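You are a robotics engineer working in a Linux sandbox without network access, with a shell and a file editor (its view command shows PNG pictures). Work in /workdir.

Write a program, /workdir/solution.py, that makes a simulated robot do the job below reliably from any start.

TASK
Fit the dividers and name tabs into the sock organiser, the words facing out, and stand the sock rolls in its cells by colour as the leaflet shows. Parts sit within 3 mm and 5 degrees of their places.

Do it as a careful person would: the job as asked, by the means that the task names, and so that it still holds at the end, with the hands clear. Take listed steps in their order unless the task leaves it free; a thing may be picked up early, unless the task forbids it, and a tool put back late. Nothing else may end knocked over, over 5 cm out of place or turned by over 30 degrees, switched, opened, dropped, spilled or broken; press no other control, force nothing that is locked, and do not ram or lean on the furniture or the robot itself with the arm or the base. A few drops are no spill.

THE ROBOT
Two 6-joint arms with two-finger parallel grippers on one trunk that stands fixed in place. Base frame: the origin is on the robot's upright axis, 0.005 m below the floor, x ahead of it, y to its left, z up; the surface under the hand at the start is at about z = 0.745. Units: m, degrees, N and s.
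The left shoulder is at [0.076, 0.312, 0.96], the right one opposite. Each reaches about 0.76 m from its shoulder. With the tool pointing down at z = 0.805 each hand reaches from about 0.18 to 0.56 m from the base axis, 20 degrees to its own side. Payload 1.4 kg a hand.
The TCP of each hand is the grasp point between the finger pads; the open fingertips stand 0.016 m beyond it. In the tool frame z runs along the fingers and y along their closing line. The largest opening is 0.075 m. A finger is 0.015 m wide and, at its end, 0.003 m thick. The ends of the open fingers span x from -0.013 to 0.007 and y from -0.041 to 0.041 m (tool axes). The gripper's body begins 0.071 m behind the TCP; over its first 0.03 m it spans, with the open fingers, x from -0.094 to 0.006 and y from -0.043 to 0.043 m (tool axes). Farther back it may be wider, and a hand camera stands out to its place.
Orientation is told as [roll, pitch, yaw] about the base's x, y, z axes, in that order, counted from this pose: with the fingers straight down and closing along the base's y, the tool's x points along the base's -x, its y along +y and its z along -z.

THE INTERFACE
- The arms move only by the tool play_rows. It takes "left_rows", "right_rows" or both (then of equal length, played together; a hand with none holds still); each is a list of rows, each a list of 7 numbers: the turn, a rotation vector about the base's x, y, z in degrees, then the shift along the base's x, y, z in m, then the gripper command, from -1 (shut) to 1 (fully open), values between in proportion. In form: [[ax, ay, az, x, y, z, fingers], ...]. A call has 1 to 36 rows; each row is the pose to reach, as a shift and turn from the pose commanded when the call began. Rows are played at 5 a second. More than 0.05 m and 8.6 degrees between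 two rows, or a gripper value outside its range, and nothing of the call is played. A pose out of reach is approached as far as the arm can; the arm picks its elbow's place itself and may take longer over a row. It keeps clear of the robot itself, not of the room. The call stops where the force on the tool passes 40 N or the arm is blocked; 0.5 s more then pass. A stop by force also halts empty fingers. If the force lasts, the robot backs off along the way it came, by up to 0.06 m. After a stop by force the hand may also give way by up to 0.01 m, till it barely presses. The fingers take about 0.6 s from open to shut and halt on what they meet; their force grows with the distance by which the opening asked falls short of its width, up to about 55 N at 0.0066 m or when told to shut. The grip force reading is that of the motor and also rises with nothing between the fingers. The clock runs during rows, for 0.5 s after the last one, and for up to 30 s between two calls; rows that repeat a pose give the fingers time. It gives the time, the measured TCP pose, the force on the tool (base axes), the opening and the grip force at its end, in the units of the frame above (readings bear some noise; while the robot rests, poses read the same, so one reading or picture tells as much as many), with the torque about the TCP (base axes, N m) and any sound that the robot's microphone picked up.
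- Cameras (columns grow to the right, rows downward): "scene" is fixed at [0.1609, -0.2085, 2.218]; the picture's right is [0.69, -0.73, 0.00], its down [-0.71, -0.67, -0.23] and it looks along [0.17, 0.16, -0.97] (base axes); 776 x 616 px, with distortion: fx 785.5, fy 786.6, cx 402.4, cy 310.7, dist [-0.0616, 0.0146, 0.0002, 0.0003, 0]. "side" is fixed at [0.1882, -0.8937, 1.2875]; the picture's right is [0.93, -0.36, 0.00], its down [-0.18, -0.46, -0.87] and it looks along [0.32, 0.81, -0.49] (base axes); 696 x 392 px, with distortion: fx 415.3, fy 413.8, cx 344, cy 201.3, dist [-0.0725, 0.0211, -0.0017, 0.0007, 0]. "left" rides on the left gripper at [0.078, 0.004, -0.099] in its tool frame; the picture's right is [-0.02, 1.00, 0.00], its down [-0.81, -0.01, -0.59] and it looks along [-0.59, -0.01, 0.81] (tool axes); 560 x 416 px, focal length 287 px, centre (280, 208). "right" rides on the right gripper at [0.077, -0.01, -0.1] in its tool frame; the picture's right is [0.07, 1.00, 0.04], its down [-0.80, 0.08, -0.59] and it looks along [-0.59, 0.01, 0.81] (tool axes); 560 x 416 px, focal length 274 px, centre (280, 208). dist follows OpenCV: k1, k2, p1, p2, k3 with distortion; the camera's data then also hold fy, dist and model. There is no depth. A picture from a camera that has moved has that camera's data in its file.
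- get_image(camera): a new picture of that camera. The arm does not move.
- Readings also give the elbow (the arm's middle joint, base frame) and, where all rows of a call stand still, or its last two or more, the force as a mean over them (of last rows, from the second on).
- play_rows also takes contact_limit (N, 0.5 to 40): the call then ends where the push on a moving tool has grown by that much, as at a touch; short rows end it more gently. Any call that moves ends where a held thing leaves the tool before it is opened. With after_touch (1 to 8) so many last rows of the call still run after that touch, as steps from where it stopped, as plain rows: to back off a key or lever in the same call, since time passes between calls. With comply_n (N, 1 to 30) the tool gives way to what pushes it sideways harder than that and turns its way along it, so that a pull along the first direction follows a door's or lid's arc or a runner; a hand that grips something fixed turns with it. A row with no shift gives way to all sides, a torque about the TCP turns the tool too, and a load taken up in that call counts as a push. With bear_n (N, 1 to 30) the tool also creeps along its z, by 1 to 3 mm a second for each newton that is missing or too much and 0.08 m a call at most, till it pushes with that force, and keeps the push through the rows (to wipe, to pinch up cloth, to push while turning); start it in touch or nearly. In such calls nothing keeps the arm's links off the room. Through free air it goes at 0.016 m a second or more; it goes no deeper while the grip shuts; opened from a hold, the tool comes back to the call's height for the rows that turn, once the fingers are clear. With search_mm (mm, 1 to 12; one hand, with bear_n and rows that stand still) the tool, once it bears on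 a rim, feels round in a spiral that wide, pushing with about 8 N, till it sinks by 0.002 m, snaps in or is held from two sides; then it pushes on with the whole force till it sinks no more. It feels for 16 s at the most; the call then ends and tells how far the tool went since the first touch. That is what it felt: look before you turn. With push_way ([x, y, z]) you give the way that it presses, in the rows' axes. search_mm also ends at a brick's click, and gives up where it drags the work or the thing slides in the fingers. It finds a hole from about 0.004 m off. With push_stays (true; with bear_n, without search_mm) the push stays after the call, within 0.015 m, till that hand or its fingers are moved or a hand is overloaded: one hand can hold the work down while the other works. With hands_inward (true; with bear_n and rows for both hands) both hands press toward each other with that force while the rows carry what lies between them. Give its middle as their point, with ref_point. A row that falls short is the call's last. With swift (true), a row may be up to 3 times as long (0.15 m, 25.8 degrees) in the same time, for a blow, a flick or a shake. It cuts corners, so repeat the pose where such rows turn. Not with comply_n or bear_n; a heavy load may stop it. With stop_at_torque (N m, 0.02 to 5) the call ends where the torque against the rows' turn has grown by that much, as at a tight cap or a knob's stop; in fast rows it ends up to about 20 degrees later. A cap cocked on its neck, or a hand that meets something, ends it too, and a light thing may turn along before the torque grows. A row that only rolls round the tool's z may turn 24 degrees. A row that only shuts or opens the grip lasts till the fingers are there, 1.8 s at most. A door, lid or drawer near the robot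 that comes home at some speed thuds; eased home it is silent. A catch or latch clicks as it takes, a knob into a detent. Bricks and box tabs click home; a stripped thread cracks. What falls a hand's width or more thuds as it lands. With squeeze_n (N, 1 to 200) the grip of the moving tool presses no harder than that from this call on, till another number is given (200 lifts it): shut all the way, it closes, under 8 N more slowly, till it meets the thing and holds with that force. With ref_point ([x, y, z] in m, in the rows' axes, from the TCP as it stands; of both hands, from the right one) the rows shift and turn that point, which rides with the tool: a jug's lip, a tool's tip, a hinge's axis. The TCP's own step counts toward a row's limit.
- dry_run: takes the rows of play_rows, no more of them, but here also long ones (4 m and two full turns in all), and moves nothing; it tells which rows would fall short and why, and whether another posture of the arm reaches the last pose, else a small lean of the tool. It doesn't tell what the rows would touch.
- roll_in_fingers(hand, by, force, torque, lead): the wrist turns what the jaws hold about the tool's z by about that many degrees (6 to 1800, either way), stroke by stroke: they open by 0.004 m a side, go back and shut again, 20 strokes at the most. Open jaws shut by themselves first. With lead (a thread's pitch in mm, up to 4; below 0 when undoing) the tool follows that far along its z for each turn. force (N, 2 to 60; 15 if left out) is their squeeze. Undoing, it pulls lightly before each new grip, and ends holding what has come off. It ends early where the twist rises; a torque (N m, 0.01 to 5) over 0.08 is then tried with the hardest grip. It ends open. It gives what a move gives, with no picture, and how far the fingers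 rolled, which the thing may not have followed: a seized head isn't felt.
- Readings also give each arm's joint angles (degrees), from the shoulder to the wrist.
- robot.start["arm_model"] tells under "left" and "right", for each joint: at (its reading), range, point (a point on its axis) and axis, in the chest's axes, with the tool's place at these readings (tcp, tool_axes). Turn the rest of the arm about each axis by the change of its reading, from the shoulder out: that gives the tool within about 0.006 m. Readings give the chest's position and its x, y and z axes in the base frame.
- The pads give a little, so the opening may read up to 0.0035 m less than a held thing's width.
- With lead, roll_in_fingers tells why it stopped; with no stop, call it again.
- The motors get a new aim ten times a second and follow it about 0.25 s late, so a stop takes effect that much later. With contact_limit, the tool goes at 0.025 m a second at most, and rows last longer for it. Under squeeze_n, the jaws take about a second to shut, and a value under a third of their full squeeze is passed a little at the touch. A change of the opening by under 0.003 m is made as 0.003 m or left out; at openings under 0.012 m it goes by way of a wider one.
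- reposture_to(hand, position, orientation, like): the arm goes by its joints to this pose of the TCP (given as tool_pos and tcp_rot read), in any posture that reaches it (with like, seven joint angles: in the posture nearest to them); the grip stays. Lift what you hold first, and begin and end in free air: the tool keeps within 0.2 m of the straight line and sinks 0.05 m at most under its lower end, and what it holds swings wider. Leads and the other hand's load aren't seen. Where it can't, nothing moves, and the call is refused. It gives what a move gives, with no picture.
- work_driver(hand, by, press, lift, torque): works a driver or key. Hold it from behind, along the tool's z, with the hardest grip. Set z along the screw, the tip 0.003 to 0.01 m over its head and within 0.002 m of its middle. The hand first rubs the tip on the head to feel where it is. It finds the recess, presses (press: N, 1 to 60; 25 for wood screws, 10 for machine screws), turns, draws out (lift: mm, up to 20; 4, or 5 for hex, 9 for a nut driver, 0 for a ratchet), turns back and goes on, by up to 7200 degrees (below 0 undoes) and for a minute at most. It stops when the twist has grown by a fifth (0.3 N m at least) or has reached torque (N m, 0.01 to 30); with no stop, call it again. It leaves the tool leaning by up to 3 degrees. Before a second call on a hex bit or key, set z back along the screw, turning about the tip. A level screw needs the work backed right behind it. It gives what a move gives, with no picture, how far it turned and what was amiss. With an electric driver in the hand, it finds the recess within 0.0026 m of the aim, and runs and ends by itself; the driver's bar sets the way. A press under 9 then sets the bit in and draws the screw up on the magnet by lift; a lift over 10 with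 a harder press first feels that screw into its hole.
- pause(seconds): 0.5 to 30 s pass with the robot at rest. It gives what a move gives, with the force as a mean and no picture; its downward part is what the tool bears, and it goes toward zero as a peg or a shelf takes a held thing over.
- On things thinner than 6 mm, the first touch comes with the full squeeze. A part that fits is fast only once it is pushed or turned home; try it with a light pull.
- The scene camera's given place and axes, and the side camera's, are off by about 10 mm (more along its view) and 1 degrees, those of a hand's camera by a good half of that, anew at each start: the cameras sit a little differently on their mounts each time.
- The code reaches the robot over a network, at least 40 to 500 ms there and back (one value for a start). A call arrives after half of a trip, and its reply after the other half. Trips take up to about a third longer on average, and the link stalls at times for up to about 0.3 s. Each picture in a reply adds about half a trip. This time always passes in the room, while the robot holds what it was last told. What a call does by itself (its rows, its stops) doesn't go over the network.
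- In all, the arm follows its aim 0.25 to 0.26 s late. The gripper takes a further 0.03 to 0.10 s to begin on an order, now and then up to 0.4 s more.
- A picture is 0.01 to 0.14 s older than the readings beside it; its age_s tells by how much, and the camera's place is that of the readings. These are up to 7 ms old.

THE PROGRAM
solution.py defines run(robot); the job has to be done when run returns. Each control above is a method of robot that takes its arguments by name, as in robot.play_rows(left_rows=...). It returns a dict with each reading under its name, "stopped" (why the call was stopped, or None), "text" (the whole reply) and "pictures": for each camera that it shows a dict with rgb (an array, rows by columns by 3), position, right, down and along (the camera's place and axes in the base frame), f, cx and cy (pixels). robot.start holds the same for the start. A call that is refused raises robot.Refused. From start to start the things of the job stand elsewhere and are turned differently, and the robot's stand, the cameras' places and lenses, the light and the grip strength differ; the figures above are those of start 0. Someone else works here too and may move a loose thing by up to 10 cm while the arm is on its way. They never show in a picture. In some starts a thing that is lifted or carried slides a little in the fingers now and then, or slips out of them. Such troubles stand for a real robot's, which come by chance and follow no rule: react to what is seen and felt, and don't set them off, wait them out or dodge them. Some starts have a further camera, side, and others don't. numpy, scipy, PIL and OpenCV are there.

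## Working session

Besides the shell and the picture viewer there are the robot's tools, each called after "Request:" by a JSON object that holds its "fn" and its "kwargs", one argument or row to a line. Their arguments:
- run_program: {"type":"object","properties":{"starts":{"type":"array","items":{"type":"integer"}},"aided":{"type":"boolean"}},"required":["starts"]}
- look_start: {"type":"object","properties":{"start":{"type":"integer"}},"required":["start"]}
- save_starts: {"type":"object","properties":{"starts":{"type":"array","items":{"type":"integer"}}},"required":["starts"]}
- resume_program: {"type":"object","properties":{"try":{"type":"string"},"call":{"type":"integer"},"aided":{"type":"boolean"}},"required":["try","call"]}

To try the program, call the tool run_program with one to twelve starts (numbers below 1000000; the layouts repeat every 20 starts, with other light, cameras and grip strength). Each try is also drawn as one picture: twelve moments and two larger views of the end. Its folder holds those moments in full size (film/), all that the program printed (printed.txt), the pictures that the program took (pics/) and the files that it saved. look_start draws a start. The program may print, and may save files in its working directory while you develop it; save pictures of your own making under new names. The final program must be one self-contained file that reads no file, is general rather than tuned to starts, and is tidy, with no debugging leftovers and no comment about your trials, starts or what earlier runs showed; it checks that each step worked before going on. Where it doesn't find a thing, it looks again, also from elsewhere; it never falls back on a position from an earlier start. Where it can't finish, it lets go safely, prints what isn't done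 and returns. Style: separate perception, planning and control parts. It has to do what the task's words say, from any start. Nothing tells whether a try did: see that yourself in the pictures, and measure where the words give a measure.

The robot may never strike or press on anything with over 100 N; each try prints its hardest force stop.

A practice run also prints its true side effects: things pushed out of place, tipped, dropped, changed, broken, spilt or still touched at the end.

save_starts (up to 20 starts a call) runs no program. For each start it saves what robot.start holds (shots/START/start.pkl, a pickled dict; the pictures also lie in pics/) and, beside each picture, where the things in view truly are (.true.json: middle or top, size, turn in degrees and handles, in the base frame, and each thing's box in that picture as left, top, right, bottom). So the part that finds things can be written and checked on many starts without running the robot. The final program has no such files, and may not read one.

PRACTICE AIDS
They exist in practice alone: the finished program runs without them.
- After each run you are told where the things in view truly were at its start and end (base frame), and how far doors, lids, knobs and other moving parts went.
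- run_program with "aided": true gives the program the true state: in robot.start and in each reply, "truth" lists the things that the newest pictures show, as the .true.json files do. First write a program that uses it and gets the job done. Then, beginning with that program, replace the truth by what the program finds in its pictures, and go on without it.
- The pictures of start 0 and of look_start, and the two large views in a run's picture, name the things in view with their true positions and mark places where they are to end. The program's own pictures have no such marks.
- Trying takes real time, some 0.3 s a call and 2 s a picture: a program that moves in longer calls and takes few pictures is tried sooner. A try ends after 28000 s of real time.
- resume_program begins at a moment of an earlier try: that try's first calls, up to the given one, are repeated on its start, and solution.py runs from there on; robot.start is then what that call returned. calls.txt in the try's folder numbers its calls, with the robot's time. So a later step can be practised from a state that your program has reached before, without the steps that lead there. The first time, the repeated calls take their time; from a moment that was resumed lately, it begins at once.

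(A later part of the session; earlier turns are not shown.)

```bash
cd /workdir && cat src/a_geom.py src/b_kin.py src/c_shape.py src/d_models.py
```

```text
import functools
import itertools
from dataclasses import dataclass, field

import cv2
import numpy as np
from scipy import ndimage
from scipy.optimize import linear_sum_assignment
from scipy.spatial import ConvexHull, cKDTree
from scipy.spatial.transform import Rotation

# =============================================================================
# Geometry: poses are 4 x 4 matrices, lengths are metres, angles are radians
# =============================================================================

MM = 0.001
DEG = np.pi / 180
X, Y, Z = np.eye(3)
TOOL_DOWN = np.diag([-1.0, 1.0, -1.0])


def rot(vector):
    """Rotation matrix (or matrices) of a rotation vector."""
    return Rotation.from_rotvec(np.array(vector, float).reshape(-1, 3)).as_matrix().reshape(np.shape(vector) + (3,))


def rotvec(matrix):
    return Rotation.from_matrix(np.array(matrix).reshape(-1, 3, 3)).as_rotvec().reshape(np.shape(matrix)[:-1])


def unit(v):
    return v / np.maximum(np.linalg.norm(v, axis=-1, keepdims=True), 1e-12)


def pose(position=(0, 0, 0), rotation=None):
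    rotation = np.eye(3) if rotation is None else np.asarray(rotation)
    position = np.asarray(position, float)
    out = np.zeros(np.broadcast_shapes(position.shape[:-1], rotation.shape[:-2]) + (4, 4))
    out[..., :3, :3], out[..., :3, 3], out[..., 3, 3] = rotation, position, 1
    return out


def inv(t):
    back = np.swapaxes(t[..., :3, :3], -1, -2)
    return pose(-(back @ t[..., :3, 3:])[..., 0], back)


def apply(t, points):
    return np.asarray(points) @ t[:3, :3].T + t[:3, 3]


def carried(poses, points):
    """The points as each of many poses places them."""
    return points @ np.swapaxes(poses[..., :3, :3], -1, -2) + poses[..., None, :3, 3]


def shifted(t, by):
    return pose(t[..., :3, 3] + by, t[..., :3, :3])


def nudged(t, step):
    """The pose after a small shift and turn, both in its own axes."""
    return t @ pose(step[..., :3], rot(step[..., 3:]))


def between(a, b):
    """The step that nudges pose a to pose b."""
    d = inv(a) @ b
    return np.concatenate([d[..., :3, 3], rotvec(d[..., :3, :3])], axis=-1)


def gap(a, b):
    """Distance and angle between two poses."""
    d = between(a, b)
    return np.linalg.norm(d[..., :3], axis=-1), np.linalg.norm(d[..., 3:], axis=-1)


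def blend(a, b, fractions):
    """Poses on the straight way from a to b."""
    return nudged(a, np.asarray(fractions, float)[..., None] * between(a, b))


def heading(t):
    return np.arctan2(t[..., 1, 0], t[..., 0, 0])


def level(x, y, z, yaw):
    return pose((x, y, z), rot(Z * yaw))


def directions(count):
    """Unit vectors spread evenly over the sphere."""
    z, around = 1 - (2 * np.arange(count) + 1) / count, np.arange(count) * np.pi * (3 - np.sqrt(5))
    return np.c_[np.sqrt(1 - z * z) * np.cos(around), np.sqrt(1 - z * z) * np.sin(around), z]


def turn_onto(a, b):
    """The least rotation that brings direction a to direction b."""
    axis = np.cross(a, b) + 1e-9 * X
    return rot(unit(axis) * np.arctan2(np.linalg.norm(axis, axis=-1), np.sum(a * b, axis=-1))[..., None])


def spun(turns, step, span=360):
    """The rotations, each turned about the vertical in steps of so many degrees."""
    return (rot(np.arange(0, span, step)[:, None, None] * DEG * Z) @ turns).reshape(-1, 3, 3)


def lattice(xs, ys, zs):
    return np.stack(np.meshgrid(xs, ys, zs, indexing="ij"), axis=-1).reshape(-1, 3)


class Kinematics:
    """One arm's chain. Its joints are counted: swing, shoulder, elbow, wrist pitch, wrist lean, roll."""

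    READ = [0, 1, 3, 4, 5, 6]
    SQUARE = np.radians([0, 0, 90, 90, 90, 0])
    AXES = np.array([Z, Y, Y, Y, X, Z])

    def __init__(self, start, side):
        model = start["arm_model"][side]
        chest = pose(start["chest position"], np.array(start["chest axes"]).T)
        points, axes = np.array(model["point"])[self.READ], unit(np.array(model["axis"])[self.READ])
        moved, joints, signs = chest, [], []
        for point, axis, nominal, turn in zip(points, axes, self.AXES, self.SQUARE - np.radians(model["at"])[self.READ]):
            joints.append(apply(moved, point))
            signs.append(np.sign(moved[:3, :3] @ axis @ nominal))
            moved = moved @ pose(point, rot(axis * turn)) @ pose(-point)
        self.signs = np.array(signs)
        self.limits = np.sort((np.radians(model["range"])[self.READ] - self.SQUARE[:, None]) * self.signs[:, None])
        joints = np.array(joints + [apply(moved, model["tcp"])])
        joints[:, 1] = joints[0, 1]
        joints[4, 0], joints[5, 2] = joints[5, 0], joints[4, 2]
        self.foot = joints[0]
        self.links = np.diff(joints, axis=0)

    def from_reading(self, degrees):
        return (np.radians(degrees)[self.READ] - self.SQUARE) * self.signs

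    def frames(self, q):
        """The frame after each joint, then the tool's; q may be a stack of joint vectors."""
        q = np.asarray(q)
        out, t = [], pose(self.foot)
        for j in range(6):
            t = t @ pose(rotation=rot(q[..., j, None] * self.AXES[j]))
            out.append(t)
            t = t @ pose(self.links[j])
        return out + [t @ pose(rotation=TOOL_DOWN)]

    def forward(self, q):
        return self.frames(q)[-1]

    def inverse(self, tool):
        """Elbow-up joints for tool poses, and whether the arm is long enough."""
        turn = tool[..., :3, :3] @ TOOL_DOWN
        wrist = tool[..., :3, 3] - turn @ self.links[5] - self.foot
        swing = np.arctan2(wrist[..., 1], wrist[..., 0])
        m = rot(-swing[..., None] * Z) @ turn
        pitch = np.arctan2(m[..., 0, 2], m[..., 2, 2])
        lean = -np.arcsin(np.clip(m[..., 1, 2], -1, 1))
        roll = np.arctan2(m[..., 1, 0], m[..., 1, 1])
        first, upper, fore, drop = (link[2] + 1j * link[0] for link in self.links[:4])
        span = wrist[..., 2] + 1j * np.hypot(wrist[..., 0], wrist[..., 1]) - first - drop * np.exp(1j * pitch)
        cosine = (abs(span) ** 2 - abs(upper) ** 2 - abs(fore) ** 2) / (2 * abs(upper) * abs(fore))
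        bend = np.arccos(np.clip(cosine, -1, 1))
        elbow = bend - np.angle(fore / upper)
        shoulder = np.angle(span / (upper + fore * np.exp(1j * elbow)))
        q = np.stack([swing, shoulder, elbow, pitch - shoulder - elbow, lean, roll], axis=-1)
        return q, cosine < 1

    def room(self, q):
        """The angle left to the nearest joint limit, or (counted at a third) to full stretch."""
        to_limit = np.minimum(q - self.limits[:, 0], self.limits[:, 1] - q).min(axis=-1)
        return np.minimum(to_limit, (q[..., 2] + np.arctan2(self.links[2, 0], self.links[2, 2])) / 3)


def block(xs, ys, zs):
    """Corners of a box, from its bounds in millimetres."""
    return np.array(list(itertools.product(xs, ys, zs)), float) * MM


def prism(outline, axis, bounds):
    """Corners of a flat outline drawn out along an axis, from millimetres."""
    return np.array([np.insert(np.array(p, float), axis, b) for p in outline for b in bounds]) * MM


def lathe(profile, sides=24):
    """Corners of a body turned about z, from (radius, height) pairs in millimetres."""
    angles = np.arange(sides) * 2 * np.pi / sides
    return np.array([(r * np.cos(a), r * np.sin(a), z) for r, z in profile for a in angles]) * MM


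class Shape:
    """A rigid body made of convex pieces, with points sampled along its sharp edges."""

    SPACING = 1.0 * MM
    OUTLOOKS = directions(500)

    def __init__(self, pieces, smooth=False):
        self.pieces, self.smooth = pieces, smooth
        hulls = [ConvexHull(p) for p in pieces]
        self.planes = [np.unique(h.equations.round(6), axis=0) for h in hulls]
        self.bounds = np.array([(p.min(axis=0), p.max(axis=0)) for p in pieces])
        self.corners = np.concatenate(pieces)
        self.radius = np.linalg.norm(self.corners, axis=1).max()
        self.faces = np.concatenate([h.points[h.simplices] for h in hulls])
        if not smooth:
            self._sample_edges([line for h in hulls for line in self._creases(h)])

    @staticmethod
    def _creases(hull):
        for i, neighbours in enumerate(hull.neighbors):
            for j in neighbours:
                if j > i and hull.equations[i, :3] @ hull.equations[j, :3] < 0.95:
                    yield hull.points[np.intersect1d(hull.simplices[i], hull.simplices[j])]

    def _sample_edges(self, lines):
        points, tangents, owners = [], [], []
        for k, (a, b) in enumerate(lines):
            n = round(np.linalg.norm(b - a) / self.SPACING)
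            if n >= 2:
                points.append(a + (np.arange(n)[:, None] + 0.5) / n * (b - a))
                tangents.append(np.tile(unit(b - a), (n, 1)))
                owners.append(np.full(n, k))
        points, tangents, owners = map(np.concatenate, (points, tangents, owners))
        u = unit(np.cross(tangents, (0.37, 0.59, 0.72)))
        v = np.cross(tangents, u)
        around = np.array([self.distance(points + 0.15 * MM * (np.cos(a) * u + np.sin(a) * v), MM) < 0
                           for a in np.arange(16) * np.pi / 8 + 0.1]).sum(axis=0)
        sharp = (around != 8) & (around != 16)
        self.points, self.tangents, self.owners = points[sharp], tangents[sharp], owners[sharp]
        self.ranks = np.arange(len(self.points)) * 0.618034 % 1

    @functools.cache
    def skin(self, spacing):
        """Points that cover the surface."""
        points = []
        for a, b, c in self.faces:
            n = int(max(np.linalg.norm([b - a, c - b, a - c], axis=1)) / spacing * 2) + 2
            i, j = np.triu_indices(n)
            points.append(a + (i[:, None] * (c - b) + j[:, None] * (b - a)) / (n - 1))
        points = np.concatenate([self.corners] + ([] if self.smooth else [self.points]) + points)
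        tree, free = cKDTree(points), np.ones(len(points), bool)
        for k in range(len(points)):
            if free[k]:
                free[tree.query_ball_point(points[k], 0.8 * spacing)] = False
                free[k] = True
        return points[free]

    def outline(self, flat, count):
        """Points and tangents along the outline of a smooth body whose corners show at these flat places."""
        ring = cv2.convexHull(flat.astype(np.float32), returnPoints=False)[:, 0]
        ring = np.append(ring, ring[0])
        run = np.r_[0, np.cumsum(np.linalg.norm(np.diff(flat[ring], axis=0), axis=1))]
        at = np.linspace(0, run[-1], count, endpoint=False)
        points = np.stack([np.interp(at, run, self.corners[ring, k]) for k in range(3)], axis=1)
        return points, unit(np.diff(self.corners[ring], axis=0))[np.searchsorted(run, at, side="right") - 1]

    @functools.cache
    def aspect(self, index, count=48):
        """A few edge points, their tangents and as many surface points, as seen from one of the usual directions."""
        toward = self.OUTLOOKS[index]
        skin = self.skin(0.003)
        skin = skin[~self.hides(toward, skin)]
        skin = skin[np.random.default_rng(0).permutation(len(skin))[np.arange(count) % len(skin)]] * 0.85
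        if self.smooth:
            return np.array([*self.outline((self.corners @ turn_onto(Z, toward))[:, :2] / MM, count), skin])
        seen = np.flatnonzero(~self.hides(toward, self.points))
        run = np.cumsum(np.linalg.norm(np.cross(self.tangents[seen], toward), axis=1))
        pick = seen[np.searchsorted(run, (np.arange(count) + 0.5) / count * run[-1])]
        return np.array([self.points[pick], self.tangents[pick], skin])

    def distance(self, points, limit):
        """How far points lie outside the body (negative inside), told up to a limit."""
        out = np.full(len(points), limit)
        near = np.flatnonzero(np.all((points > self.bounds[:, 0].min(axis=0) - limit)
                                     & (points < self.bounds[:, 1].max(axis=0) + limit), axis=1))
        close = points[near]
        for planes, (low, high) in zip(self.planes, self.bounds) if len(near) else ():
            hit = near[np.all((close > low - limit) & (close < high + limit), axis=1)]
            if len(hit):
                out[hit] = np.minimum(out[hit], (points[hit] @ planes[:, :3].T + planes[:, 3]).max(axis=1))
        return out

    def hides(self, eye, points):
        """Which points the body hides from an eye."""
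        rays = points - eye
        reach = 1 - 0.6 * MM / np.linalg.norm(rays, axis=1)
        hidden = np.zeros(len(points), bool)
        for planes in self.planes:
            rate = planes[:, :3] @ rays.T
            rate[rate == 0] = 1e-12
            at = -(planes[:, :3] @ eye + planes[:, 3] + 0.02 * MM)[:, None] / rate
            enter = np.where(rate < 0, at, 0).max(axis=0)
            hidden |= enter < np.minimum(np.where(rate > 0, at, 1).min(axis=0), reach)
        return hidden


@dataclass(eq=False)
class Thing:
    kind: str
    shape: Shape
    pose: np.ndarray
    colour: str = ""

    def __str__(self):
        return f"{self.colour} {self.kind}".strip()


TABLE = -6 * MM
PITCH = 67.0
ROW_GAPS = (-PITCH, 0.0, PITCH)
COLUMN_GAPS = (-PITCH / 2, PITCH / 2)
RACKS = (-165, -207, -249, -291, -333)
POSTS = ((-85, -390), (0, -390), (85, -390))


def tray_shape():
    pieces = [block((-158.4, 158.4), (-423.5, 423.5), (-5, 0))]
    for s in (-1, 1):
        pieces += [block((s * 158.4, s * 165), (-430, 430), (-5, 4.6)), block((-158.4, 158.4), (s * 423.5, s * 430), (-5, 4.6))]
        pieces += [block((x - 9.8, x + 9.8), (y + s * 3.7, y + s * 11.7), (0, 15.8)) for y in RACKS for x in (-40, 40)]
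    return Shape(pieces + [block((x - 3.9, x + 3.9), (y - 19.7, y + 19.7), (0, 25.7)) for x, y in POSTS])


def organiser_shape():
    pieces = [block((-131.5, 131.5), (-98, 98), (0, 8))]
    for s in (-1, 1):
        pieces += [block((s * 131.5, s * 139.5), (-106, 106), (0, 52)), block((-131.5, 131.5), (s * 98, s * 106), (0, 52))]
        for k in (-1, 1):
            rib = [(k * 3, 8), (k * 7, 8), (k * 7, 51), (k * 5.7, 51), (k * 3, 45)]
            pieces += [prism([(x + a, z) for a, z in rib], 1, (s * 93.2, s * 98)) for x in ROW_GAPS]
            pieces += [prism([(y + a, z) for a, z in rib], 0, (s * 126.7, s * 131.5)) for y in COLUMN_GAPS]
    return Shape(pieces)


def divider_shape(length, notches, opening):
    """A board along x whose notches open upward (1) or downward (-1)."""
    def panel(a, b, way):
        outline = [(a, 0), (b, 0), (b, 19.5), (b - 2.5, 22), (a + 2.5, 22), (a, 19.5)]
        return prism([(x, z * way) for x, z in outline], 1, (-2.5, 2.5))

    ends = [-length / 2] + [x + s * 3 for x in notches for s in (-1, 1)] + [length / 2]
    return Shape([panel(ends[0], ends[-1], -opening)] + [panel(a, b, opening) for a, b in zip(ends[::2], ends[1::2])])


def tab_shape():
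    """A clip along x whose longer leg, with the word, is on the side of -y."""
    def leg(side, end):
        outline = [(4.5, 8.3), (7.3, 8.3), (7.3, end), (6.8, end), (4.5, end + 3)]
        return prism([(side * y, z) for y, z in outline], 0, (-18, 18))

    return Shape([block((-18, 18), (-7.3, 7.3), (8.3, 14)), leg(-1, -14), leg(1, -6)])


TRAY = tray_shape()
ORGANISER = organiser_shape()
SHORT_DIVIDER = divider_shape(193, COLUMN_GAPS, 1)
LONG_DIVIDER = divider_shape(260, ROW_GAPS, -1)
TAB = tab_shape()
ROLL = Shape([lathe([(23, -31), (25.5, -27), (25.5, 27), (22.5, 31)], 32)], smooth=True)


def finger_shape(side):
    """A finger in the tool's axes with its pad at y = 0."""
    sections = [(16, -4, 6.5, 2.8), (1, -18.5, 7.5, 4.3), (-9, -26.5, 7.5, 6), (-24, -39, 8, 11), (-41, -52.5, 8, 18),
                (-69, -80, 14, 26)]
    rings = np.array([[(x, side * y, z) for x in (back, front) for y in (0, thick)] for z, back, front, thick in sections])
    return Shape([np.concatenate(pair) * MM for pair in zip(rings, rings[1:])], smooth=True)


WIDEST = 0.075
FINGERS = {side: finger_shape(side) for side in (-1, 1)}
PALM = Shape([block((-94, 14), (-48, 48), (-101, -66)), lathe([(31, -101), (31, -205)], 12) - 44 * MM * X])
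LENS = Shape([block((-13, 13), (-13, 13), (-24, 2))])
SHELF = Shape([block((-100, 163), (-425, 425), (825, 893))])


def hand_parts(tool, opening):
    return [Thing("finger", FINGERS[s], tool @ pose(Y * s * opening / 2)) for s in (-1, 1)] + [Thing("palm", PALM, tool)]


def arm_parts(frames, camera):
    """Rough bodies of an arm's links and of its camera, from the frames of its joints."""
    def limb(a, b, radius):
        ball = unit(np.array([p for p in itertools.product((-1, 0, 1), repeat=3) if any(p)])) * radius
        return np.concatenate([a + ball, b + ball])

    at = [f[:3, 3] for f in frames]
    limbs = [limb(at[0] - 0.05 * Z, at[1], 0.05), limb(at[1], at[2], 0.05), limb(at[2], apply(frames[2], (0.06, 0, 0.06)), 0.05),
             limb(apply(frames[2], (0.06, 0, 0.06)), at[3], 0.042), limb(at[3], apply(frames[3], (0.07, 0, -0.074)), 0.048),
             limb(apply(frames[6], (-0.03, 0, -0.13)), camera[:3, 3], 0.007)]
    return [Thing("arm", Shape(limbs, smooth=True), pose()), Thing("camera", LENS, camera)]
```

```bash
cd /workdir && cat src/e_fit.py src/f_find.py
```

```text
class View:
    """One picture, with its camera's lens and pose and the parts of the robot that may stand in its way."""

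    DIRECTIONS = 12

    def __init__(self, picture):
        self.rgb = np.ascontiguousarray(picture["rgb"], dtype=np.uint8)
        self.size = np.array(self.rgb.shape[1::-1])
        self.focal = np.array([picture["f"], picture.get("fy", picture["f"])], float)
        self.centre = np.array([picture["cx"], picture["cy"]]) - 0.5
        self.dist = np.array(picture.get("dist", np.zeros(5)), float)
        axes = np.array([picture["right"], picture["down"], picture["along"]]).T
        self.told = pose(picture["position"], rot(rotvec(axes)))
        self.pose = self.told
        self.blocked = np.zeros(self.rgb.shape[:2], np.uint8)
        self.tones = cv2.GaussianBlur(np.sqrt(self.rgb.astype(np.float32) + 20) * 24, (0, 0), 0.7)
        steps = np.linalg.norm(self.tones[::3, 2:] - self.tones[::3, :-2], axis=2) / 2
        self.grain = max(float(np.median(steps)), 0.6)

    def pixels(self, local):
        """Picture places of points given in the camera's axes."""
        depth = np.maximum(local[..., 2], 0.01)
        x, y = local[..., 0] / depth, local[..., 1] / depth
        if self.dist.any():
            k1, k2, p1, p2, k3 = self.dist
            r = np.minimum(x * x + y * y, 2.0)
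            scale = 1 + r * (k1 + r * (k2 + r * k3))
            x, y = (x * scale + 2 * p1 * x * y + p2 * (r + 2 * x * x),
                    y * scale + 2 * p2 * x * y + p1 * (r + 2 * y * y))
        return np.stack([x, y], axis=-1) * self.focal + self.centre

    def project(self, points):
        return self.pixels(apply(inv(self.pose), points))

    def onto(self, pixels, height):
        """Where the rays through pixels meet a level plane."""
        lens = np.array([[self.focal[0], 0, self.centre[0]], [0, self.focal[1], self.centre[1]], [0, 0, 1]])
        flat = cv2.undistortPoints(np.array(pixels, float).reshape(-1, 1, 2), lens, self.dist)[:, 0]
        rays = np.c_[flat, np.ones(len(flat))] @ self.pose[:3, :3].T
        return self.pose[:3, 3] + rays * ((height - self.pose[2, 3]) / np.minimum(rays[:, 2], -1e-3))[:, None]

    def shows(self, pixels, border=3):
        inside = np.all((pixels >= border) & (pixels <= self.size - 1 - border), axis=-1)
        at = np.clip(np.rint(pixels), 0, self.size - 1).astype(int)
        return inside & (self.blocked[at[..., 1], at[..., 0]] == 0)

    def sample(self, image, pixels):
        flat = pixels.reshape(len(pixels), -1, 2).astype(np.float32)
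        values = cv2.remap(image, flat, None, cv2.INTER_LINEAR, borderMode=cv2.BORDER_REPLICATE)
        return values.reshape(pixels.shape[:-1] + image.shape[2:])

    def silhouette(self, things, grow=0):
        mask = np.zeros(self.rgb.shape[:2], np.uint8)
        for thing in things:
            for piece in thing.shape.pieces:
                local = apply(inv(self.pose) @ thing.pose, piece)
                if local[:, 2].max() > 0.02:
                    corners = np.rint(np.clip(self.pixels(local), -4000, 4000) * 8).astype(np.int32)
                    cv2.fillConvexPoly(mask, cv2.convexHull(corners), 1, shift=3)
        return cv2.dilate(mask, disc(grow)) if grow else mask

    @classmethod
    def bins(cls, along):
        return np.rint(np.arctan2(along[..., 0], -along[..., 1]) / np.pi * cls.DIRECTIONS).astype(int) % cls.DIRECTIONS

    def colours(self):
        """Hue in degrees, saturation and brightness."""
        return cv2.cvtColor(cv2.GaussianBlur(self.rgb.astype(np.float32) / 255, (0, 0), 0.8), cv2.COLOR_RGB2HSV)

    def edge_maps(self):
        """For each direction of a normal, every pixel's distance to the nearest such edge."""
        smooth = cv2.GaussianBlur(self.tones, (0, 0), 0.7)
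        gx, gy = (cv2.Sobel(smooth, cv2.CV_32F, *order) / 8 for order in ((1, 0), (0, 1)))
        xx, xy, yy = (gx * gx).sum(axis=2), (gx * gy).sum(axis=2), (gy * gy).sum(axis=2)
        angle, strength = np.arctan2(2 * xy, xx - yy) / 2, np.sqrt(xx + yy) / self.grain * 50
        edges = cv2.Canny((strength * np.cos(angle)).astype(np.int16), (strength * np.sin(angle)).astype(np.int16),
                          90, 170, L2gradient=True) > 0
        bins = np.rint(angle / np.pi * self.DIRECTIONS * 2).astype(np.int16)
        return np.array([cv2.distanceTransform((~edges | ((bins - 2 * k + 2) % (2 * self.DIRECTIONS) > 4)).astype(np.uint8),
                                               cv2.DIST_L2, 3) for k in range(self.DIRECTIONS)])


def disc(radius):
    return cv2.getStructuringElement(cv2.MORPH_ELLIPSE, (2 * radius + 1, 2 * radius + 1))


class Sighting:
    """The edges of one thing that one view should show, and the picture's edges found beside them."""

    def __init__(self, view, thing, others, spacing=3.0):
        self.view, self.thing = view, thing
        shape = thing.shape
        if shape.smooth:
            flat = view.project(apply(thing.pose, shape.corners))
            self.points, self.tangents = shape.outline(flat, int(np.clip(np.ptp(flat, axis=0).sum() * 1.6 / spacing, 8, 400)))
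        else:
            self.points, self.tangents = shape.points, shape.tangents
        local, pixels, along = self.seen_from(inv(view.pose) @ thing.pose)
        keep = view.shows(pixels) & (local[:, 2] > 0.03)
        if not shape.smooth:
            keep &= shape.ranks < np.linalg.norm(along, axis=1) / spacing
        index = np.flatnonzero(keep)
        for other in dict.fromkeys([thing, *others]):
            if len(index) and not (other is thing and shape.smooth):
                extent = view.project(apply(other.pose, other.shape.corners))
                behind = np.all((pixels[index] > extent.min(axis=0) - 2) & (pixels[index] < extent.max(axis=0) + 2), axis=1)
                if behind.any():
                    back = inv(other.pose)
                    behind[behind] = other.shape.hides(apply(back, view.pose[:3, 3]),
                                                       apply(back @ thing.pose, self.points[index[behind]]))
                    index = index[~behind]
        self.index, self.points, self.tangents = index, self.points[index], self.tangents[index]

    def __len__(self):
        return len(self.points)

    def seen_from(self, relative, every=1):
        """Camera points, pixels and the edges' run in the picture, for one or many poses of the thing in the camera."""
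        turn = np.swapaxes(relative[..., :3, :3], -1, -2)
        local = self.points[::every] @ turn + relative[..., None, :3, 3]
        pixels = self.view.pixels(local)
        return local, pixels, self.view.pixels(local + self.tangents[::every] @ turn * Shape.SPACING) - pixels

    def agreement(self, relative, blur, most=160):
        """How well (0 to 1) the edges lie on like edges of the picture, for each of many poses."""
        _, pixels, along = self.seen_from(relative, len(self) // most + 1)
        at = np.clip(np.rint(pixels), 0, self.view.size - 1).astype(int)
        near = 1 / (1 + (self.view.edge_maps[View.bins(along), at[..., 1], at[..., 0]] / blur) ** 2)
        return np.where(self.view.shows(pixels), near, 0.3).mean(axis=-1)

    def measure(self, radius):
        """Finds the strongest steps of colour across each edge point."""
        view = self.view
        _, self.origins, along = self.seen_from(inv(view.pose) @ self.thing.pose)
        along = unit(along)
        self.normals = along[:, ::-1] * (1, -1)
        offsets = np.arange(-radius - 1.5, radius + 1.6, 0.5)
        line = self.origins[:, None] + offsets[:, None] * self.normals[:, None]
        profile = sum(view.sample(view.tones, line + k * along[:, None]) for k in (-1.3, 0, 1.3)) / 3
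        step = np.linalg.norm(profile[:, 3:] - profile[:, :-3], axis=2) / 1.5 / view.grain
        before, here, after = step[:, :-2], step[:, 1:-1], step[:, 2:]
        peaks = np.where((here >= before) & (here > after) & (here > 1.6), here, 0)
        places = offsets[2:-3] + 0.25 + 0.25 * (before - after) / np.minimum(before - 2 * here + after, -1e-6)
        best = np.argsort(-peaks, axis=1)[:, :3]
        self.offsets = np.take_along_axis(places, best, axis=1)
        strength = np.take_along_axis(peaks, best, axis=1)
        self.quality = strength ** 2 / (strength ** 2 + 16)

    def residuals(self, spread):
        """Pixel misses, their weights, and how they change with the camera's pose and with the thing's."""
        relative = inv(self.view.pose) @ self.thing.pose
        local = apply(relative, self.points)
        misses = ((self.view.pixels(local) - self.origins) * self.normals).sum(axis=1)[:, None] - self.offsets
        weights = self.quality / (1 + (misses / spread) ** 2) ** 2
        pick = np.arange(len(self)), weights.argmax(axis=1)
        across = self.normals * self.view.focal / local[:, 2:]
        pull = np.c_[across, -(across * local[:, :2]).sum(axis=1) / local[:, 2]]
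        own = pull @ relative[:3, :3]
        return misses[pick], weights[pick], -np.c_[pull, np.cross(local, pull)], np.c_[own, np.cross(self.points, own)]


def spread(x, y, z, about_x, about_y, about_z):
    """A pose's covariance in its own axes, from deviations in millimetres and degrees."""
    return np.diag(np.square([x * MM, y * MM, z * MM, about_x * DEG, about_y * DEG, about_z * DEG]))


@dataclass
class Fit:
    covariance: dict
    matches: dict

    def support(self, subject=None):
        """The share of the expected edge points that were found, and their number."""
        weights = np.concatenate([[0.0]] + [w for pair, w in self.matches.items() if subject is None or subject in pair])
        return weights.mean(), weights.sum()


def refine(priors, pairs, scenery, radii=(4, 2, 1.5), spacing=3.0):
    """Moves the views and things in priors ({subject: (mean pose, covariance)}) till the edges of the pairs fit."""
    slots = {subject: slice(6 * k, 6 * k + 6) for k, subject in enumerate(priors)}
    size = 6 * len(slots)
    for radius in radii:
        sightings = [s for s in (Sighting(view, thing, scenery, spacing) for view, thing in pairs) if len(s)]
        for s in sightings:
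            s.measure(radius)
        for width in np.array([1, 0.8, 0.6, 0.5, 0.5]) * radius + 0.25:
            normal, slope, matches = np.zeros((size, size)), np.zeros(size), {}
            for subject, (mean, covariance) in priors.items():
                weight = np.linalg.inv(covariance)
                normal[slots[subject], slots[subject]] = weight
                slope[slots[subject]] = weight @ between(mean, subject.pose)
            for s in sightings:
                misses, weights, *changes = s.residuals(width)
                matches[s.view, s.thing] = weights
                jacobian = np.zeros((len(s), size))
                for subject, change in zip((s.view, s.thing), changes):
                    if subject in slots:
                        jacobian[:, slots[subject]] = change
                weighted = jacobian.T * weights / width ** 2
                normal += weighted @ jacobian
                slope += weighted @ misses
            step = -np.linalg.solve(normal, slope)
            for subject, slot in slots.items():
                subject.pose = nudged(subject.pose, step[slot])
    covariance = np.linalg.inv(normal)
    return Fit({subject: covariance[slot, slot] for subject, slot in slots.items()}, matches)


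def search(subject, guesses, jitter, sightings, blurs, keep=4):
    """The few best of many guessed poses of a view or thing, improved by shaking them ever less."""
    rng = np.random.default_rng(len(guesses))
    root = np.linalg.cholesky(jitter)
    sightings = [s for s in sightings if len(s)]
    total = sum(map(len, sightings))

    def score(poses, blur):
        return sum((len(s) * s.agreement(inv(poses) @ s.thing.pose if s.view is subject else inv(s.view.pose) @ poses,
                                         blur, 1 + 200 * len(s) // total) for s in sightings), np.zeros(poses.shape[:-2]))

    scores = np.concatenate([score(guesses[k:k + 1000], blurs[0]) for k in range(0, len(guesses), 1000)])
    best = guesses[np.argsort(-scores)[:10 * keep]]
    for blur, count in zip(blurs, np.geomspace(8 * keep, keep, len(blurs)).round().astype(int)):
        for _ in range(2):
            steps = rng.normal(size=(len(best), 24, 6)) @ root.T * blur / blurs[0]
            steps[:, 0] = 0
            brood = nudged(best[:, None], steps)
            scores = score(brood, blur)
            best = brood[np.arange(len(best)), scores.argmax(axis=1)]
        best = best[np.argsort(-scores.max(axis=1))[:count]]
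    return best


def sweep(shape, turns, places, views, blur, colour=None):
    """How well a shape fits the views, for each of many rotations (rows) at each of many nearby places (columns)."""
    centre, scores = places.mean(axis=0), np.zeros((len(turns), len(places)), np.float32)
    for view in views:
        toward, spots = view.pose[:3, 3] - centre, view.project(places)
        scale = view.focal[0] / max(apply(inv(view.pose), centre)[2], 0.08)
        miss, reach = max(blur * scale, 1.2), min(1.5 * shape.radius * scale, 500)
        step = max(int(miss * 0.7), 1)
        low = np.floor(np.maximum(spots.min(axis=0) - reach, -300))
        high = np.clip(spots.max(axis=0) + reach, low + 9, view.size + 300)
        window = np.stack(np.meshgrid(*(np.arange(a, max(b, a + 9), step) for a, b in zip(low, high))), axis=-1)
        at = np.clip(window, 0, view.size - 1).astype(int)
        maps = 1 / (1 + (view.edge_maps[:, at[..., 1], at[..., 0]] / miss) ** 2)
        if colour:
            maps = np.concatenate([maps, likeness(view.colours[at[..., 1], at[..., 0]], colour)[None]])
        values = (np.where(view.shows(window), maps, 0.4) * 255).astype(np.uint8).ravel()

        def address(pixels):
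            return (np.rint(pixels / step) @ (1, window.shape[1])).astype(np.int32)

        shifts, which = np.unique(address(spots - view.project(centre)), return_inverse=True)
        batch = max(1, 40000 // len(shifts))
        for first in range(0, len(turns), batch):
            some = turns[first:first + batch]
            aspects = np.array([shape.aspect(int(index)) for index in (toward @ some @ Shape.OUTLOOKS.T).argmax(axis=1)])
            points, tangents, skin = np.moveaxis(aspects @ np.swapaxes(some, 1, 2)[:, None], 1, 0)
            pixels = view.project(centre + points)
            layers = View.bins(view.project(centre + points + tangents * MM) - pixels)
            if colour:
                pixels = np.concatenate([pixels, view.project(centre + skin[:, ::3])], axis=1)
                layers = np.concatenate([layers, np.full_like(layers[:, ::3], View.DIRECTIONS)], axis=1)
            probes = (address(pixels - low) + layers * maps[0].size).astype(np.int32)
            found = values.take(probes[..., None] + shifts, mode="clip").sum(axis=1, dtype=np.uint16)
            scores[first:first + batch] += found[:, which] / np.float32(255 * probes.shape[1] * len(views))
    return scores


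def locate_scene_camera(view, tray, organiser):
    """Finds the tray in a fixed camera's picture and sets that camera's pose in the tray's frame."""
    told = view.told
    usual = level(0.45, 0.02, 0.745, 0)
    things = [tray, organiser]
    grid = np.array(list(itertools.product(np.arange(-0.16, 0.16, 0.008), np.arange(-0.2, 0.2, 0.008), np.arange(-15, 16, 1.5) * DEG)))
    places = usual @ pose(np.c_[grid[:, :2], np.zeros(len(grid))], rot(grid[:, 2:] * Z))
    whole = Thing("tray", Shape(TRAY.pieces + ORGANISER.pieces), usual)
    results = []
    for place in search(whole, places, spread(3, 3, 8, 0.1, 0.1, 0.5), [Sighting(view, whole, [], 4)], (4, 2.5, 1.5)):
        view.pose = mean = inv(place) @ told
        fit = refine({view: (mean, spread(25, 25, 25, 1, 1, 1))}, [(view, thing) for thing in things], things, (4, 2.5, 1.5, 1), 2)
        results.append((fit.support()[0], view.pose))
    support, view.pose = max(results, key=lambda r: r[0])
    return support


def locate_hand_camera(view, covariance, landmarks, scenery):
    """Corrects a view's expected pose by the things whose places are known."""
    expected, doubt = view.pose, np.sqrt(np.diag(covariance))
    guesses, radii = [expected], (3, 1.5, 1)
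    if (doubt[:3].max() / 0.2 + doubt[3:].max()) * view.focal[0] > 2.5:
        steps = np.random.default_rng(0).multivariate_normal(np.zeros(6), 2 * covariance, 5000)
        sightings = [Sighting(view, thing, scenery, 6) for thing in landmarks]
        guesses, radii = search(view, nudged(expected, steps), covariance / 9, sightings, (6, 4, 2.5), 3), (5, 3, 1.5, 1)
    results = []
    for view.pose in guesses:
        fit = refine({view: (expected, 4 * covariance)}, [(view, thing) for thing in landmarks], scenery, radii, 4)
        results.append((fit, view.pose))
    fit, view.pose = max(results, key=lambda result: result[0].support()[0])
    return fit
```

```bash
cd /workdir && cat src/g_calib.py src/h_space.py src/k_arm.py src/l_crew.py
```

```text
class Calibration:
    """Learns from located pictures where an arm's tool and camera truly are, in the tray's frame.

    Its unknowns: the pose of the arm's foot, the camera's seat, and each joint's zero, sag, play and ripple.
    """

    FOOT, SEAT, ZERO, SAG, PLAY, SINE, COSINE = (slice(6 * k, 6 * k + 6) for k in range(7))
    MASSES = (0.0, 1.5, 1.0, 0.5, 0.4, 0.7)
    USUAL = np.r_[0, 0, 0, 0, -0.9, np.zeros(14), 0.045, 0, 0.62, 0.8, 0, -0.1, np.zeros(17)] * DEG
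    DOUBT = np.r_[np.array([16, 14, 14]) * MM, np.array([0.2, 0.35, 1.2]) * DEG,
                  np.array([4, 4, 9]) * MM, np.array([0.4, 0.4, 0.4]) * DEG,
                  np.array([0.1, 0.35, 0.4, 2.4, 1.3, 2.6]) * DEG, np.array([0.01, 0.02, 0.02, 0.2, 0.2, 0.01]) * DEG,
                  np.array([0.04, 0.02, 0.02, 0.02, 0.02, 0.04]) * DEG, np.tile([0.02, 0.09, 0.04, 0.1, 0.03, 0.04], 2) * DEG]
    SCATTER = spread(0.45, 0.45, 0.35, 0.06, 0.06, 0.07)

    def __init__(self, kinematics, base, seat):
        self.kinematics, self.first_foot, self.first_seat = kinematics, base @ pose(kinematics.foot), seat
        self.values, self.covariance = self.USUAL.copy(), np.diag(self.DOUBT ** 2)
        self.pictures = []

    def _base(self, values):
        return nudged(self.first_foot, values[..., self.FOOT]) @ pose(-self.kinematics.foot)

    @property
    def base(self):
        """The frame in which the arm's readings hold."""
        return self._base(self.values)

    @property
    def seat(self):
        """The camera's pose in the tool's frame."""
        return nudged(self.first_seat, self.values[self.SEAT])

    def _loads(self, q):
        frames = self.kinematics.frames(q)
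        middles = [(a[..., :3, 3] + b[..., :3, 3]) / 2 for a, b in zip(frames, frames[1:])]
        middles[5] = frames[5][..., :3, 3] - 0.08 * frames[5][..., :3, 2]
        loads = []
        for j, axis in enumerate(Kinematics.AXES):
            lever = sum(m * (c - frames[j][..., :3, 3]) for m, c in zip(self.MASSES[j:], middles[j:]))
            loads.append((np.cross(lever, -9.81 * Z) * (frames[j][..., :3, :3] @ axis)).sum(axis=-1))
        return np.stack(loads, axis=-1)

    def _errors(self, values, q, play=0.0):
        return (values[..., self.ZERO] + values[..., self.SAG] * self._loads(q) + values[..., self.PLAY] * play
                + values[..., self.SINE] * np.sin(2 * q) + values[..., self.COSINE] * np.cos(2 * q))

    def _tool(self, values, q, play):
        return self._base(values) @ self.kinematics.forward(q + self._errors(values, q, play))

    def _cameras(self, q, play):
        """The camera's poses at readings q, and their change with each unknown."""
        values = (self.values + np.vstack([0 * self.DOUBT, np.diag(self.DOUBT) * 0.01]))[:, None]
        cameras = self._tool(values, q, play) @ nudged(self.first_seat, values[..., self.SEAT])
        return cameras[0], np.moveaxis(between(cameras[0], cameras[1:]), 0, -1) / (self.DOUBT * 0.01)

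    def tool(self, q, play=0.0):
        return self._tool(self.values, q, play)

    def frames(self, q):
        return [self.base @ frame for frame in self.kinematics.frames(q + self._errors(self.values, q))]

    def camera(self, q, play):
        """The camera's expected pose and its covariance."""
        (camera,), (change,) = self._cameras(q[None], play)
        return camera, change @ self.covariance @ change.T + self.SCATTER

    def worth(self, q):
        """How much a picture from each of these postures would teach."""
        changes = self._cameras(q, 0.0)[1]
        return np.linalg.slogdet(changes @ self.covariance @ np.swapaxes(changes, 1, 2) + self.SCATTER)[1]

    def joints(self, tools):
        """The readings at which the tool truly has these poses, and the room left to the arm's limits."""
        true, reached = self.kinematics.inverse(inv(self.base) @ tools)
        q = true - self._errors(self.values, true - self.values[self.ZERO])
        return q, np.where(reached, self.kinematics.room(q), -1.0)

    def learn_picture(self, q, play, camera, covariance):
        self.pictures.append((q, play, camera, np.linalg.inv(covariance + self.SCATTER)))
        self._solve()

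    def _solve(self):
        q, play, seen, weights = map(np.array, zip(*self.pictures))
        for turn in range(3):
            normal = np.diag(self.DOUBT ** -2.0)
            slope = normal @ (self.USUAL - self.values)
            cameras, changes = self._cameras(q, play)
            misses = between(cameras, seen)
            trust = 1 / (1 + min(turn, 1) * np.einsum("ni,nij,nj->n", misses, weights, misses) / 25)
            weighted = np.swapaxes(changes, 1, 2) @ weights * trust[:, None, None]
            normal += (weighted @ changes).sum(axis=0)
            slope += np.einsum("nij,nj->i", weighted, misses)
            self.covariance = np.linalg.inv(normal)
            self.values = self.values + self.covariance @ slope


# =============================================================================
# Planning: free space, routes and places to look from
# =============================================================================

class Ground:
    """For every height, how far each spot is sideways from the things that stand higher."""

    CELL = 1.5 * MM
    CORNER, CELLS = np.array([-0.3, -0.66]), np.array([480, 880])

    def __init__(self, things):
        self.heights = np.full(self.CELLS, TABLE, np.float32)
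        for thing in things:
            for piece, planes in zip(thing.shape.pieces, thing.shape.planes):
                self._raise(apply(thing.pose, piece), planes @ inv(thing.pose))

    def _raise(self, corners, planes):
        low, high = self.cell(corners.min(axis=0)), self.cell(corners.max(axis=0))
        window = tuple(slice(a, b + 1) for a, b in zip(low, high))
        spots = np.moveaxis(np.mgrid[window], 0, -1) * self.CELL + self.CORNER
        slack = 0.5 * self.CELL * np.hypot(planes[:, 0], planes[:, 1])
        upward = planes[:, 2] >= 0
        at = (slack - spots @ planes[:, :2].T - planes[:, 3]) / (planes[:, 2] + np.where(upward, 1e-6, -1e-6))
        top, bottom = at[..., upward].min(axis=-1), at[..., ~upward].max(axis=-1)
        self.heights[window] = np.maximum(self.heights[window], np.where(top >= bottom, top, TABLE))

    def cell(self, points):
        index = np.clip(np.rint((points[..., :2] - self.CORNER) / self.CELL), 0, self.CELLS - 1).astype(int)
        return index[..., 0], index[..., 1]

    def height(self, points):
        return self.heights[self.cell(points)]

    def _layers(self):
        levels = np.rint(self.heights / MM)
        steps = np.unique(levels)
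        layers = [cv2.convertScaleAbs(cv2.distanceTransform((levels < step).astype(np.uint8), cv2.DIST_L2, 5), alpha=4)
                  for step in steps]
        return steps * MM, np.array(layers + [np.full_like(layers[0], 255)])

    def clearance(self, points, headroom):
        """Each point's sideways distance from whatever comes within the headroom below it."""
        steps, layers = self._layers
        return layers[(np.searchsorted(steps, points[..., 2] - headroom), *self.cell(points))] * (self.CELL / 4)

    def open_to(self, eyes, target):
        """Which of the eyes have a free line of sight to a point."""
        along = target + unit(eyes - target)[..., None, :] * np.arange(3, 150, 2)[:, None] * MM
        return np.all(self.height(along) < along[..., 2], axis=-1)


def hand_points(seat, opening):
    """Points on the fingers' ends, and sparser ones on the rest of the hand, in the tool's axes."""
    ends, rest = [], [PALM.skin(0.014), apply(seat, LENS.skin(0.01)), np.linspace((0, 0, -0.12), seat[:3, 3], 8)]
    for side in (-1, 1):
        fine, coarse = (FINGERS[side].skin(spacing) + Y * side * opening / 2 for spacing in (0.004, 0.009))
        ends.append(fine[fine[:, 2] > -0.03])
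        rest.append(coarse[coarse[:, 2] <= -0.03])
    return np.concatenate(ends), np.concatenate(rest)


def arm_balls(frames):
    """Centres of balls of 55 mm radius that together cover an arm and its hand."""
    at = [frame[..., :3, 3] for frame in frames]
    forearm = (frames[2] @ (0.06, 0, 0.06, 1))[..., :3]
    links = [np.linspace(a, b, n, axis=-2) for a, b, n in ((at[1], at[2], 6), (forearm, at[3], 5), (at[4], at[5], 2))]
    hand = np.array([(-44, 0, -150), (-50, 30, -75), (-50, -30, -75), (-10, 0, -25), (45, 0, -110)]) * MM
    return np.concatenate(links + [carried(frames[6], hand)], axis=-2)


class Space:
    """The room that one arm has among the things, the robot's shelf and the other arm."""

    LEAST_ROOM = 2.5 * DEG

    def __init__(self, calibration, ground, others=np.zeros((0, 3))):
        self.calibration, self.ground, self.others = calibration, ground, others

    def hand_clearance(self, tools, opening, headroom=1.5 * MM):
        """The hand's least distance from anything, at each tool pose."""
        ends, rest = (carried(tools, points) for points in hand_points(self.calibration.seat, opening))
        low, high = SHELF.bounds[0]
        by_base = apply(inv(self.calibration.base), rest)
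        to_shelf = np.maximum(low - by_base, by_base - high).max(axis=-1)
        to_stem = np.hypot(*np.moveaxis(by_base[..., :2] - self.calibration.kinematics.foot[:2], -1, 0)) - 0.06
        around = np.minimum(self.ground.clearance(rest, headroom + 5 * MM), np.minimum(to_shelf, to_stem) - 6 * MM)
        return np.minimum(self.ground.clearance(ends, headroom).min(axis=-1), around.min(axis=-1) - 5 * MM)

    def arm_clearance(self, q, load=np.zeros((0, 3))):
        """The least distance of this arm, and of its load's points, from the other arm."""
        frames = self.calibration.frames(q)
        balls = np.concatenate([arm_balls(frames), carried(frames[6], load[::8])], axis=-2)
        return np.linalg.norm(balls[..., None, :] - self.others, axis=-1).min(axis=(-1, -2), initial=1.0) - 0.11

    def clearance(self, q, opening, load=np.zeros((0, 3)), headroom=10 * MM):
        tools = self.calibration.tool(q)
        of_load = self.ground.clearance(carried(tools, load), headroom).min(axis=-1, initial=1.0)
        return np.min([self.hand_clearance(tools, opening, headroom), of_load, self.arm_clearance(q, load)], axis=0)

    def route(self, start, goal, opening, load):
        """Joint vectors that lead freely to the goal: straight if it can be, else over raised or drawn-in postures."""
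        limits = self.calibration.kinematics.limits + (self.LEAST_ROOM, -self.LEAST_ROOM)

        def raised(q, shoulder, elbow=0):
            return np.clip(q + np.array([0, -shoulder, elbow, (shoulder - elbow) / 2, 0, 0]) * DEG, *limits.T)

        middle = (start + goal) / 2
        ways = [[goal]]
        for up, fold in ((4, 0), (8, 0), (4, -10), (14, 2), (-5, -25), (22, 8), (15, -15), (35, 25), (45, 20)):
            ways += [[raised(middle, up, fold), goal], [raised(start, up, fold), raised(goal, up, fold), goal]]
        aloft = [q * (1, 0, 0, 0, 0, 1) + np.radians([0, 5, -15, -20, 0, 0]) for q in (start, goal)]
        ways += [aloft + [goal], [raised(start, 6)] + aloft + [raised(goal, 6), goal]]
        ends = self.calibration.tool(np.array([start, goal]))
        best = (0.0, None)
        for way in ways:
            q = np.concatenate([np.linspace(a, b, int(np.abs(b - a).max() / DEG / 1.5) + 2)[1:] for a, b in zip([start] + way, way)])
            distances, angles = gap(ends[:, None], self.calibration.tool(q))
            share = np.clip((distances + 0.1 * angles).min(axis=0) / 0.05, 0, 1)
            q, share = q[share > 0.25], share[share > 0.25]
            if not len(q):
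                return way
            safety = (self.clearance(q, opening, load, share[:, None] * 16 * MM) / (share * 16 * MM)).min()
            if safety >= 1:
                return way
            best = max(best, (safety, way), key=lambda option: option[0])
        return best[1] if best[0] > 0.3 else None

    def viewpoints(self, target, distances, rng, count=3000):
        """Postures, and their cameras' poses, that show a point in the free part of the picture."""
        rise, around = np.arcsin(rng.uniform(0.45, 1, count)), rng.uniform(0, 2 * np.pi, count)
        turns = (rot(around[:, None] * Z) @ rot(-(np.pi / 2 + rise)[:, None] * Y)
                 @ rot(rng.uniform(0, 2 * np.pi, (count, 1)) * Z))
        cameras = pose(target - turns[:, :, 2] * rng.uniform(*distances, (count, 1)), turns @ rot(-17 * DEG * X))
        q, room = self.calibration.joints(cameras @ inv(self.calibration.seat))
        usable = (room > 2 * self.LEAST_ROOM) & (q[:, 1] > -25 * DEG) & (abs(q[:, 4]) < 55 * DEG)
        usable &= self.ground.open_to(cameras[:, :3, 3], target)
        return q[usable], cameras[usable]

    def first_clear(self, q, opening, margin):
        """The first of the postures that keeps this far from everything."""
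        for first in range(0, len(q), 40):
            batch = q[first:first + 40]
            clear = self.clearance(batch, opening, headroom=margin) > margin
            if clear.any():
                return batch[clear.argmax()]
        return None


# =============================================================================
# Control: the arms
# =============================================================================

class Setback(Exception):
    """A step didn't go as planned; the job looks again and makes a new plan."""


class Arm:
    """Moves one arm by its joints' readings and tells where its tool truly is."""

    ROWS_PER_CALL = 36
    SLACK = 0.15 * DEG

    def __init__(self, robot, side):
        self.robot, self.side, self.reply = robot, side, robot.start
        self.kinematics = Kinematics(robot.start, side)
        self.calibration = None
        self.q = self.aim = self.kinematics.inverse(self.read_tool)[0]
        self.play = np.zeros(6)
        self.grip = self.opening

    def __str__(self):
        return f"{self.side} hand"

    def reading(self, name):
        return self.reply[f"{self.side}_{name}"]

    @property
    def read_tool(self):
        turn = Rotation.from_euler("xyz", self.reading("tcp_rot"), degrees=True).as_matrix()
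        return pose(self.reading("tool_pos"), turn @ TOOL_DOWN)

    @property
    def tool(self):
        return self.calibration.tool(self.q, self.play)

    @property
    def opening(self):
        return self.reading("width")

    def hand(self):
        return hand_parts(self.tool, self.opening)

    def links(self):
        return arm_parts(self.calibration.frames(self.q), self.tool @ self.calibration.seat)

    def _note(self, reply):
        self.reply = reply
        coarse = self.kinematics.from_reading(self.reading("joint angles"))
        tools = self.kinematics.forward(coarse + np.vstack([np.zeros(6), np.eye(6)]) * 0.1 * DEG)
        scale = np.repeat([0.1 * MM, 0.1 * DEG], 3)
        change = (between(tools[0], tools[1:]) / scale).T
        fine = np.linalg.solve(change.T @ change + 0.3 * np.eye(6), change.T @ (between(tools[0], self.read_tool) / scale))
        q = coarse + fine * 0.1 * DEG
        self.q, self.play = q, np.clip(self.play + (q - self.q) / self.SLACK, -1, 1)

    def send(self, aims, **options):
        """Plays one row for each joint vector; gives the reason if the call was stopped."""
        aims = np.atleast_2d(aims)
        for first in range(0, len(aims), self.ROWS_PER_CALL):
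            batch = aims[first:first + self.ROWS_PER_CALL]
            start, tools = self.kinematics.forward(self.aim), self.kinematics.forward(batch)
            rows = np.c_[rotvec(tools[:, :3, :3] @ start[:3, :3].T) / DEG, tools[:, :3, 3] - start[:3, 3],
                         np.full(len(batch), np.clip(2 * self.grip / WIDEST - 1, -1, 1))]
            self._note(self.robot.play_rows(**{f"{self.side}_rows": rows.tolist()}, **options))
            way, self.aim = np.vstack([self.aim, batch]), batch[-1]
            if self.reply["stopped"]:
                line = np.concatenate([np.linspace(a, b, 20) for a, b in zip(way, way[1:])])
                distances, angles = gap(self.kinematics.forward(line), self.read_tool)
                self.aim = line[np.argmin(distances + 0.01 * angles)]
                return self.reply["stopped"]
            if "out of reach" in self.reply["text"]:
                self.aim = self.q
                raise Setback(f"the {self} fell short of its aim")
        return None

    def paced(self, way, step=0.03, turn=7 * DEG):
        """Joint vectors along a way, so close together that the tool keeps to these steps."""
        way = np.vstack([self.aim, way])
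        fine = np.concatenate([np.linspace(a, b, 40, endpoint=False) for a, b in zip(way, way[1:])] + [way[-1:]])
        tools = self.kinematics.forward(fine)
        distances, angles = gap(tools[:-1], tools[1:])
        joints = np.abs(np.diff(fine, axis=0)).max(axis=1)
        clock = np.r_[0, np.cumsum(np.max([distances / step, angles / turn, joints / turn], axis=0) + 1e-9)]
        ticks = np.linspace(0, clock[-1], int(np.ceil(clock[-1])) + 1)[1:]
        return np.stack([np.interp(ticks, clock, joint) for joint in fine.T], axis=1)


class Scene:
    """What is known of the things on the table."""

    def __init__(self):
        self.tray, self.organiser = Thing("tray", TRAY, pose()), Thing("organiser", ORGANISER, pose())
        self.parts = []
        self._ground = (None, None)

    def standing(self, but=None):
        return [thing for thing in [self.tray, self.organiser] + self.parts if thing is not but]

    def ground(self, but=None):
        things = self.standing(but)
        state = np.array([thing.pose for thing in things]).tobytes()
        if self._ground[0] != state:
            self._ground = (state, Ground(things))
        return self._ground[1]


class Crew:
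    """Both arms and the cameras: gets about and looks."""

    PARKED = np.radians([80, 7, 7, -14, 0, 0])

    def __init__(self, robot, scene):
        self.robot, self.scene = robot, scene
        self.arms = [Arm(robot, "left"), Arm(robot, "right")]
        self.rng = np.random.default_rng(0)
        self.overhead = None

    def other(self, arm):
        return self.arms[arm is self.arms[0]]

    def space(self, arm, but=None):
        other = self.other(arm)
        return Space(arm.calibration, self.scene.ground(but), arm_balls(other.calibration.frames(other.q)))

    def parking(self, arm):
        return self.PARKED * (np.sign(arm.kinematics.foot[1]), 1, 1, 1, 1, 1)

    def travel(self, arm, goal):
        way = self.space(arm).route(arm.q, goal, max(arm.grip, arm.opening), np.zeros((0, 3)))
        if way is None:
            raise Setback(f"there is no free way for the {arm}")
        if arm.send(arm.paced(way)):
            raise Setback(f"the {arm} was stopped on its way")

    def picture(self, camera):
        return self.robot.get_image(camera=camera)["pictures"][camera]

    def overview(self):
        view = View(self.picture("scene"))
        view.pose = self.overhead
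        view.blocked = view.silhouette([part for arm in self.arms for part in arm.hand() + arm.links()], 5)
        return view

    def look(self, arm):
        """A located picture from a hand's camera; the arm's calibration learns from it."""
        picture, other = self.picture(arm.side), self.other(arm)
        view = View(picture)
        expected, covariance = arm.calibration.camera(arm.q, arm.play)
        view.pose = expected
        view.blocked = (view.silhouette(arm.hand(), 4 if len(arm.calibration.pictures) > 4 else 16)
                        | view.silhouette(other.hand(), 4) | view.silhouette(other.links(), 6))
        fit = locate_hand_camera(view, covariance, [self.scene.tray, self.scene.organiser], self.scene.standing())
        share, count = fit.support()
        log("look", arm.side, round(share, 2), round(count), (between(expected, view.pose) / np.repeat([MM, DEG], 3)).round(2))
        if share > 0.3 and count > 40:
            arm.calibration.learn_picture(arm.q, arm.play, view.pose, 6 * fit.covariance[view])
        else:
            view.pose = expected
        view.picture = picture
        keep("look", view, side=arm.side, q=arm.q, play=arm.play, aim=arm.aim, tool=arm.tool, opening=arm.opening, cov=fit.covariance[view], share=share, count=count)
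        return view

    def set_up(self):
        """Finds the tray, then learns each arm's true geometry from a few unlike views of it."""
        for arm in self.arms:
            arm.send(arm.paced(self.parking(arm)))
        view = View(self.picture("scene"))
        if locate_scene_camera(view, self.scene.tray, self.scene.organiser) < 0.35:
            raise Setback("the tray with the organiser isn't seen")
        self.overhead = view.pose
        base = level(0, 0, 0, heading(view.pose @ inv(view.told)))
        base = shifted(base, view.pose[:3, 3] - apply(base, view.told[:3, 3]))
        for arm in self.arms:
            seat = inv(arm.read_tool) @ View(self.picture(arm.side)).told
            arm.calibration = Calibration(arm.kinematics, base, seat)
        return view

    def calibrate(self, arm):
        calibration = arm.calibration
        for turn in range(8):
            space = self.space(arm)
            target = np.array([-0.02, np.sign(arm.kinematics.foot[1]) * (0.0, 0.06, 0.12)[turn % 3], 0.075])
            q, _ = space.viewpoints(target, (0.2, 0.3) if turn < 2 else (0.14, 0.28), self.rng)
            q = q[:400]
            worth = calibration.worth(q) if turn else calibration.tool(q)[:, 2, 2] * -10
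            self.travel(arm, space.first_clear(q[np.argsort(0.5 * np.abs(q - arm.q).max(axis=1) - worth)], WIDEST, 0.03 if turn else 0.06))
            self.look(arm)
```

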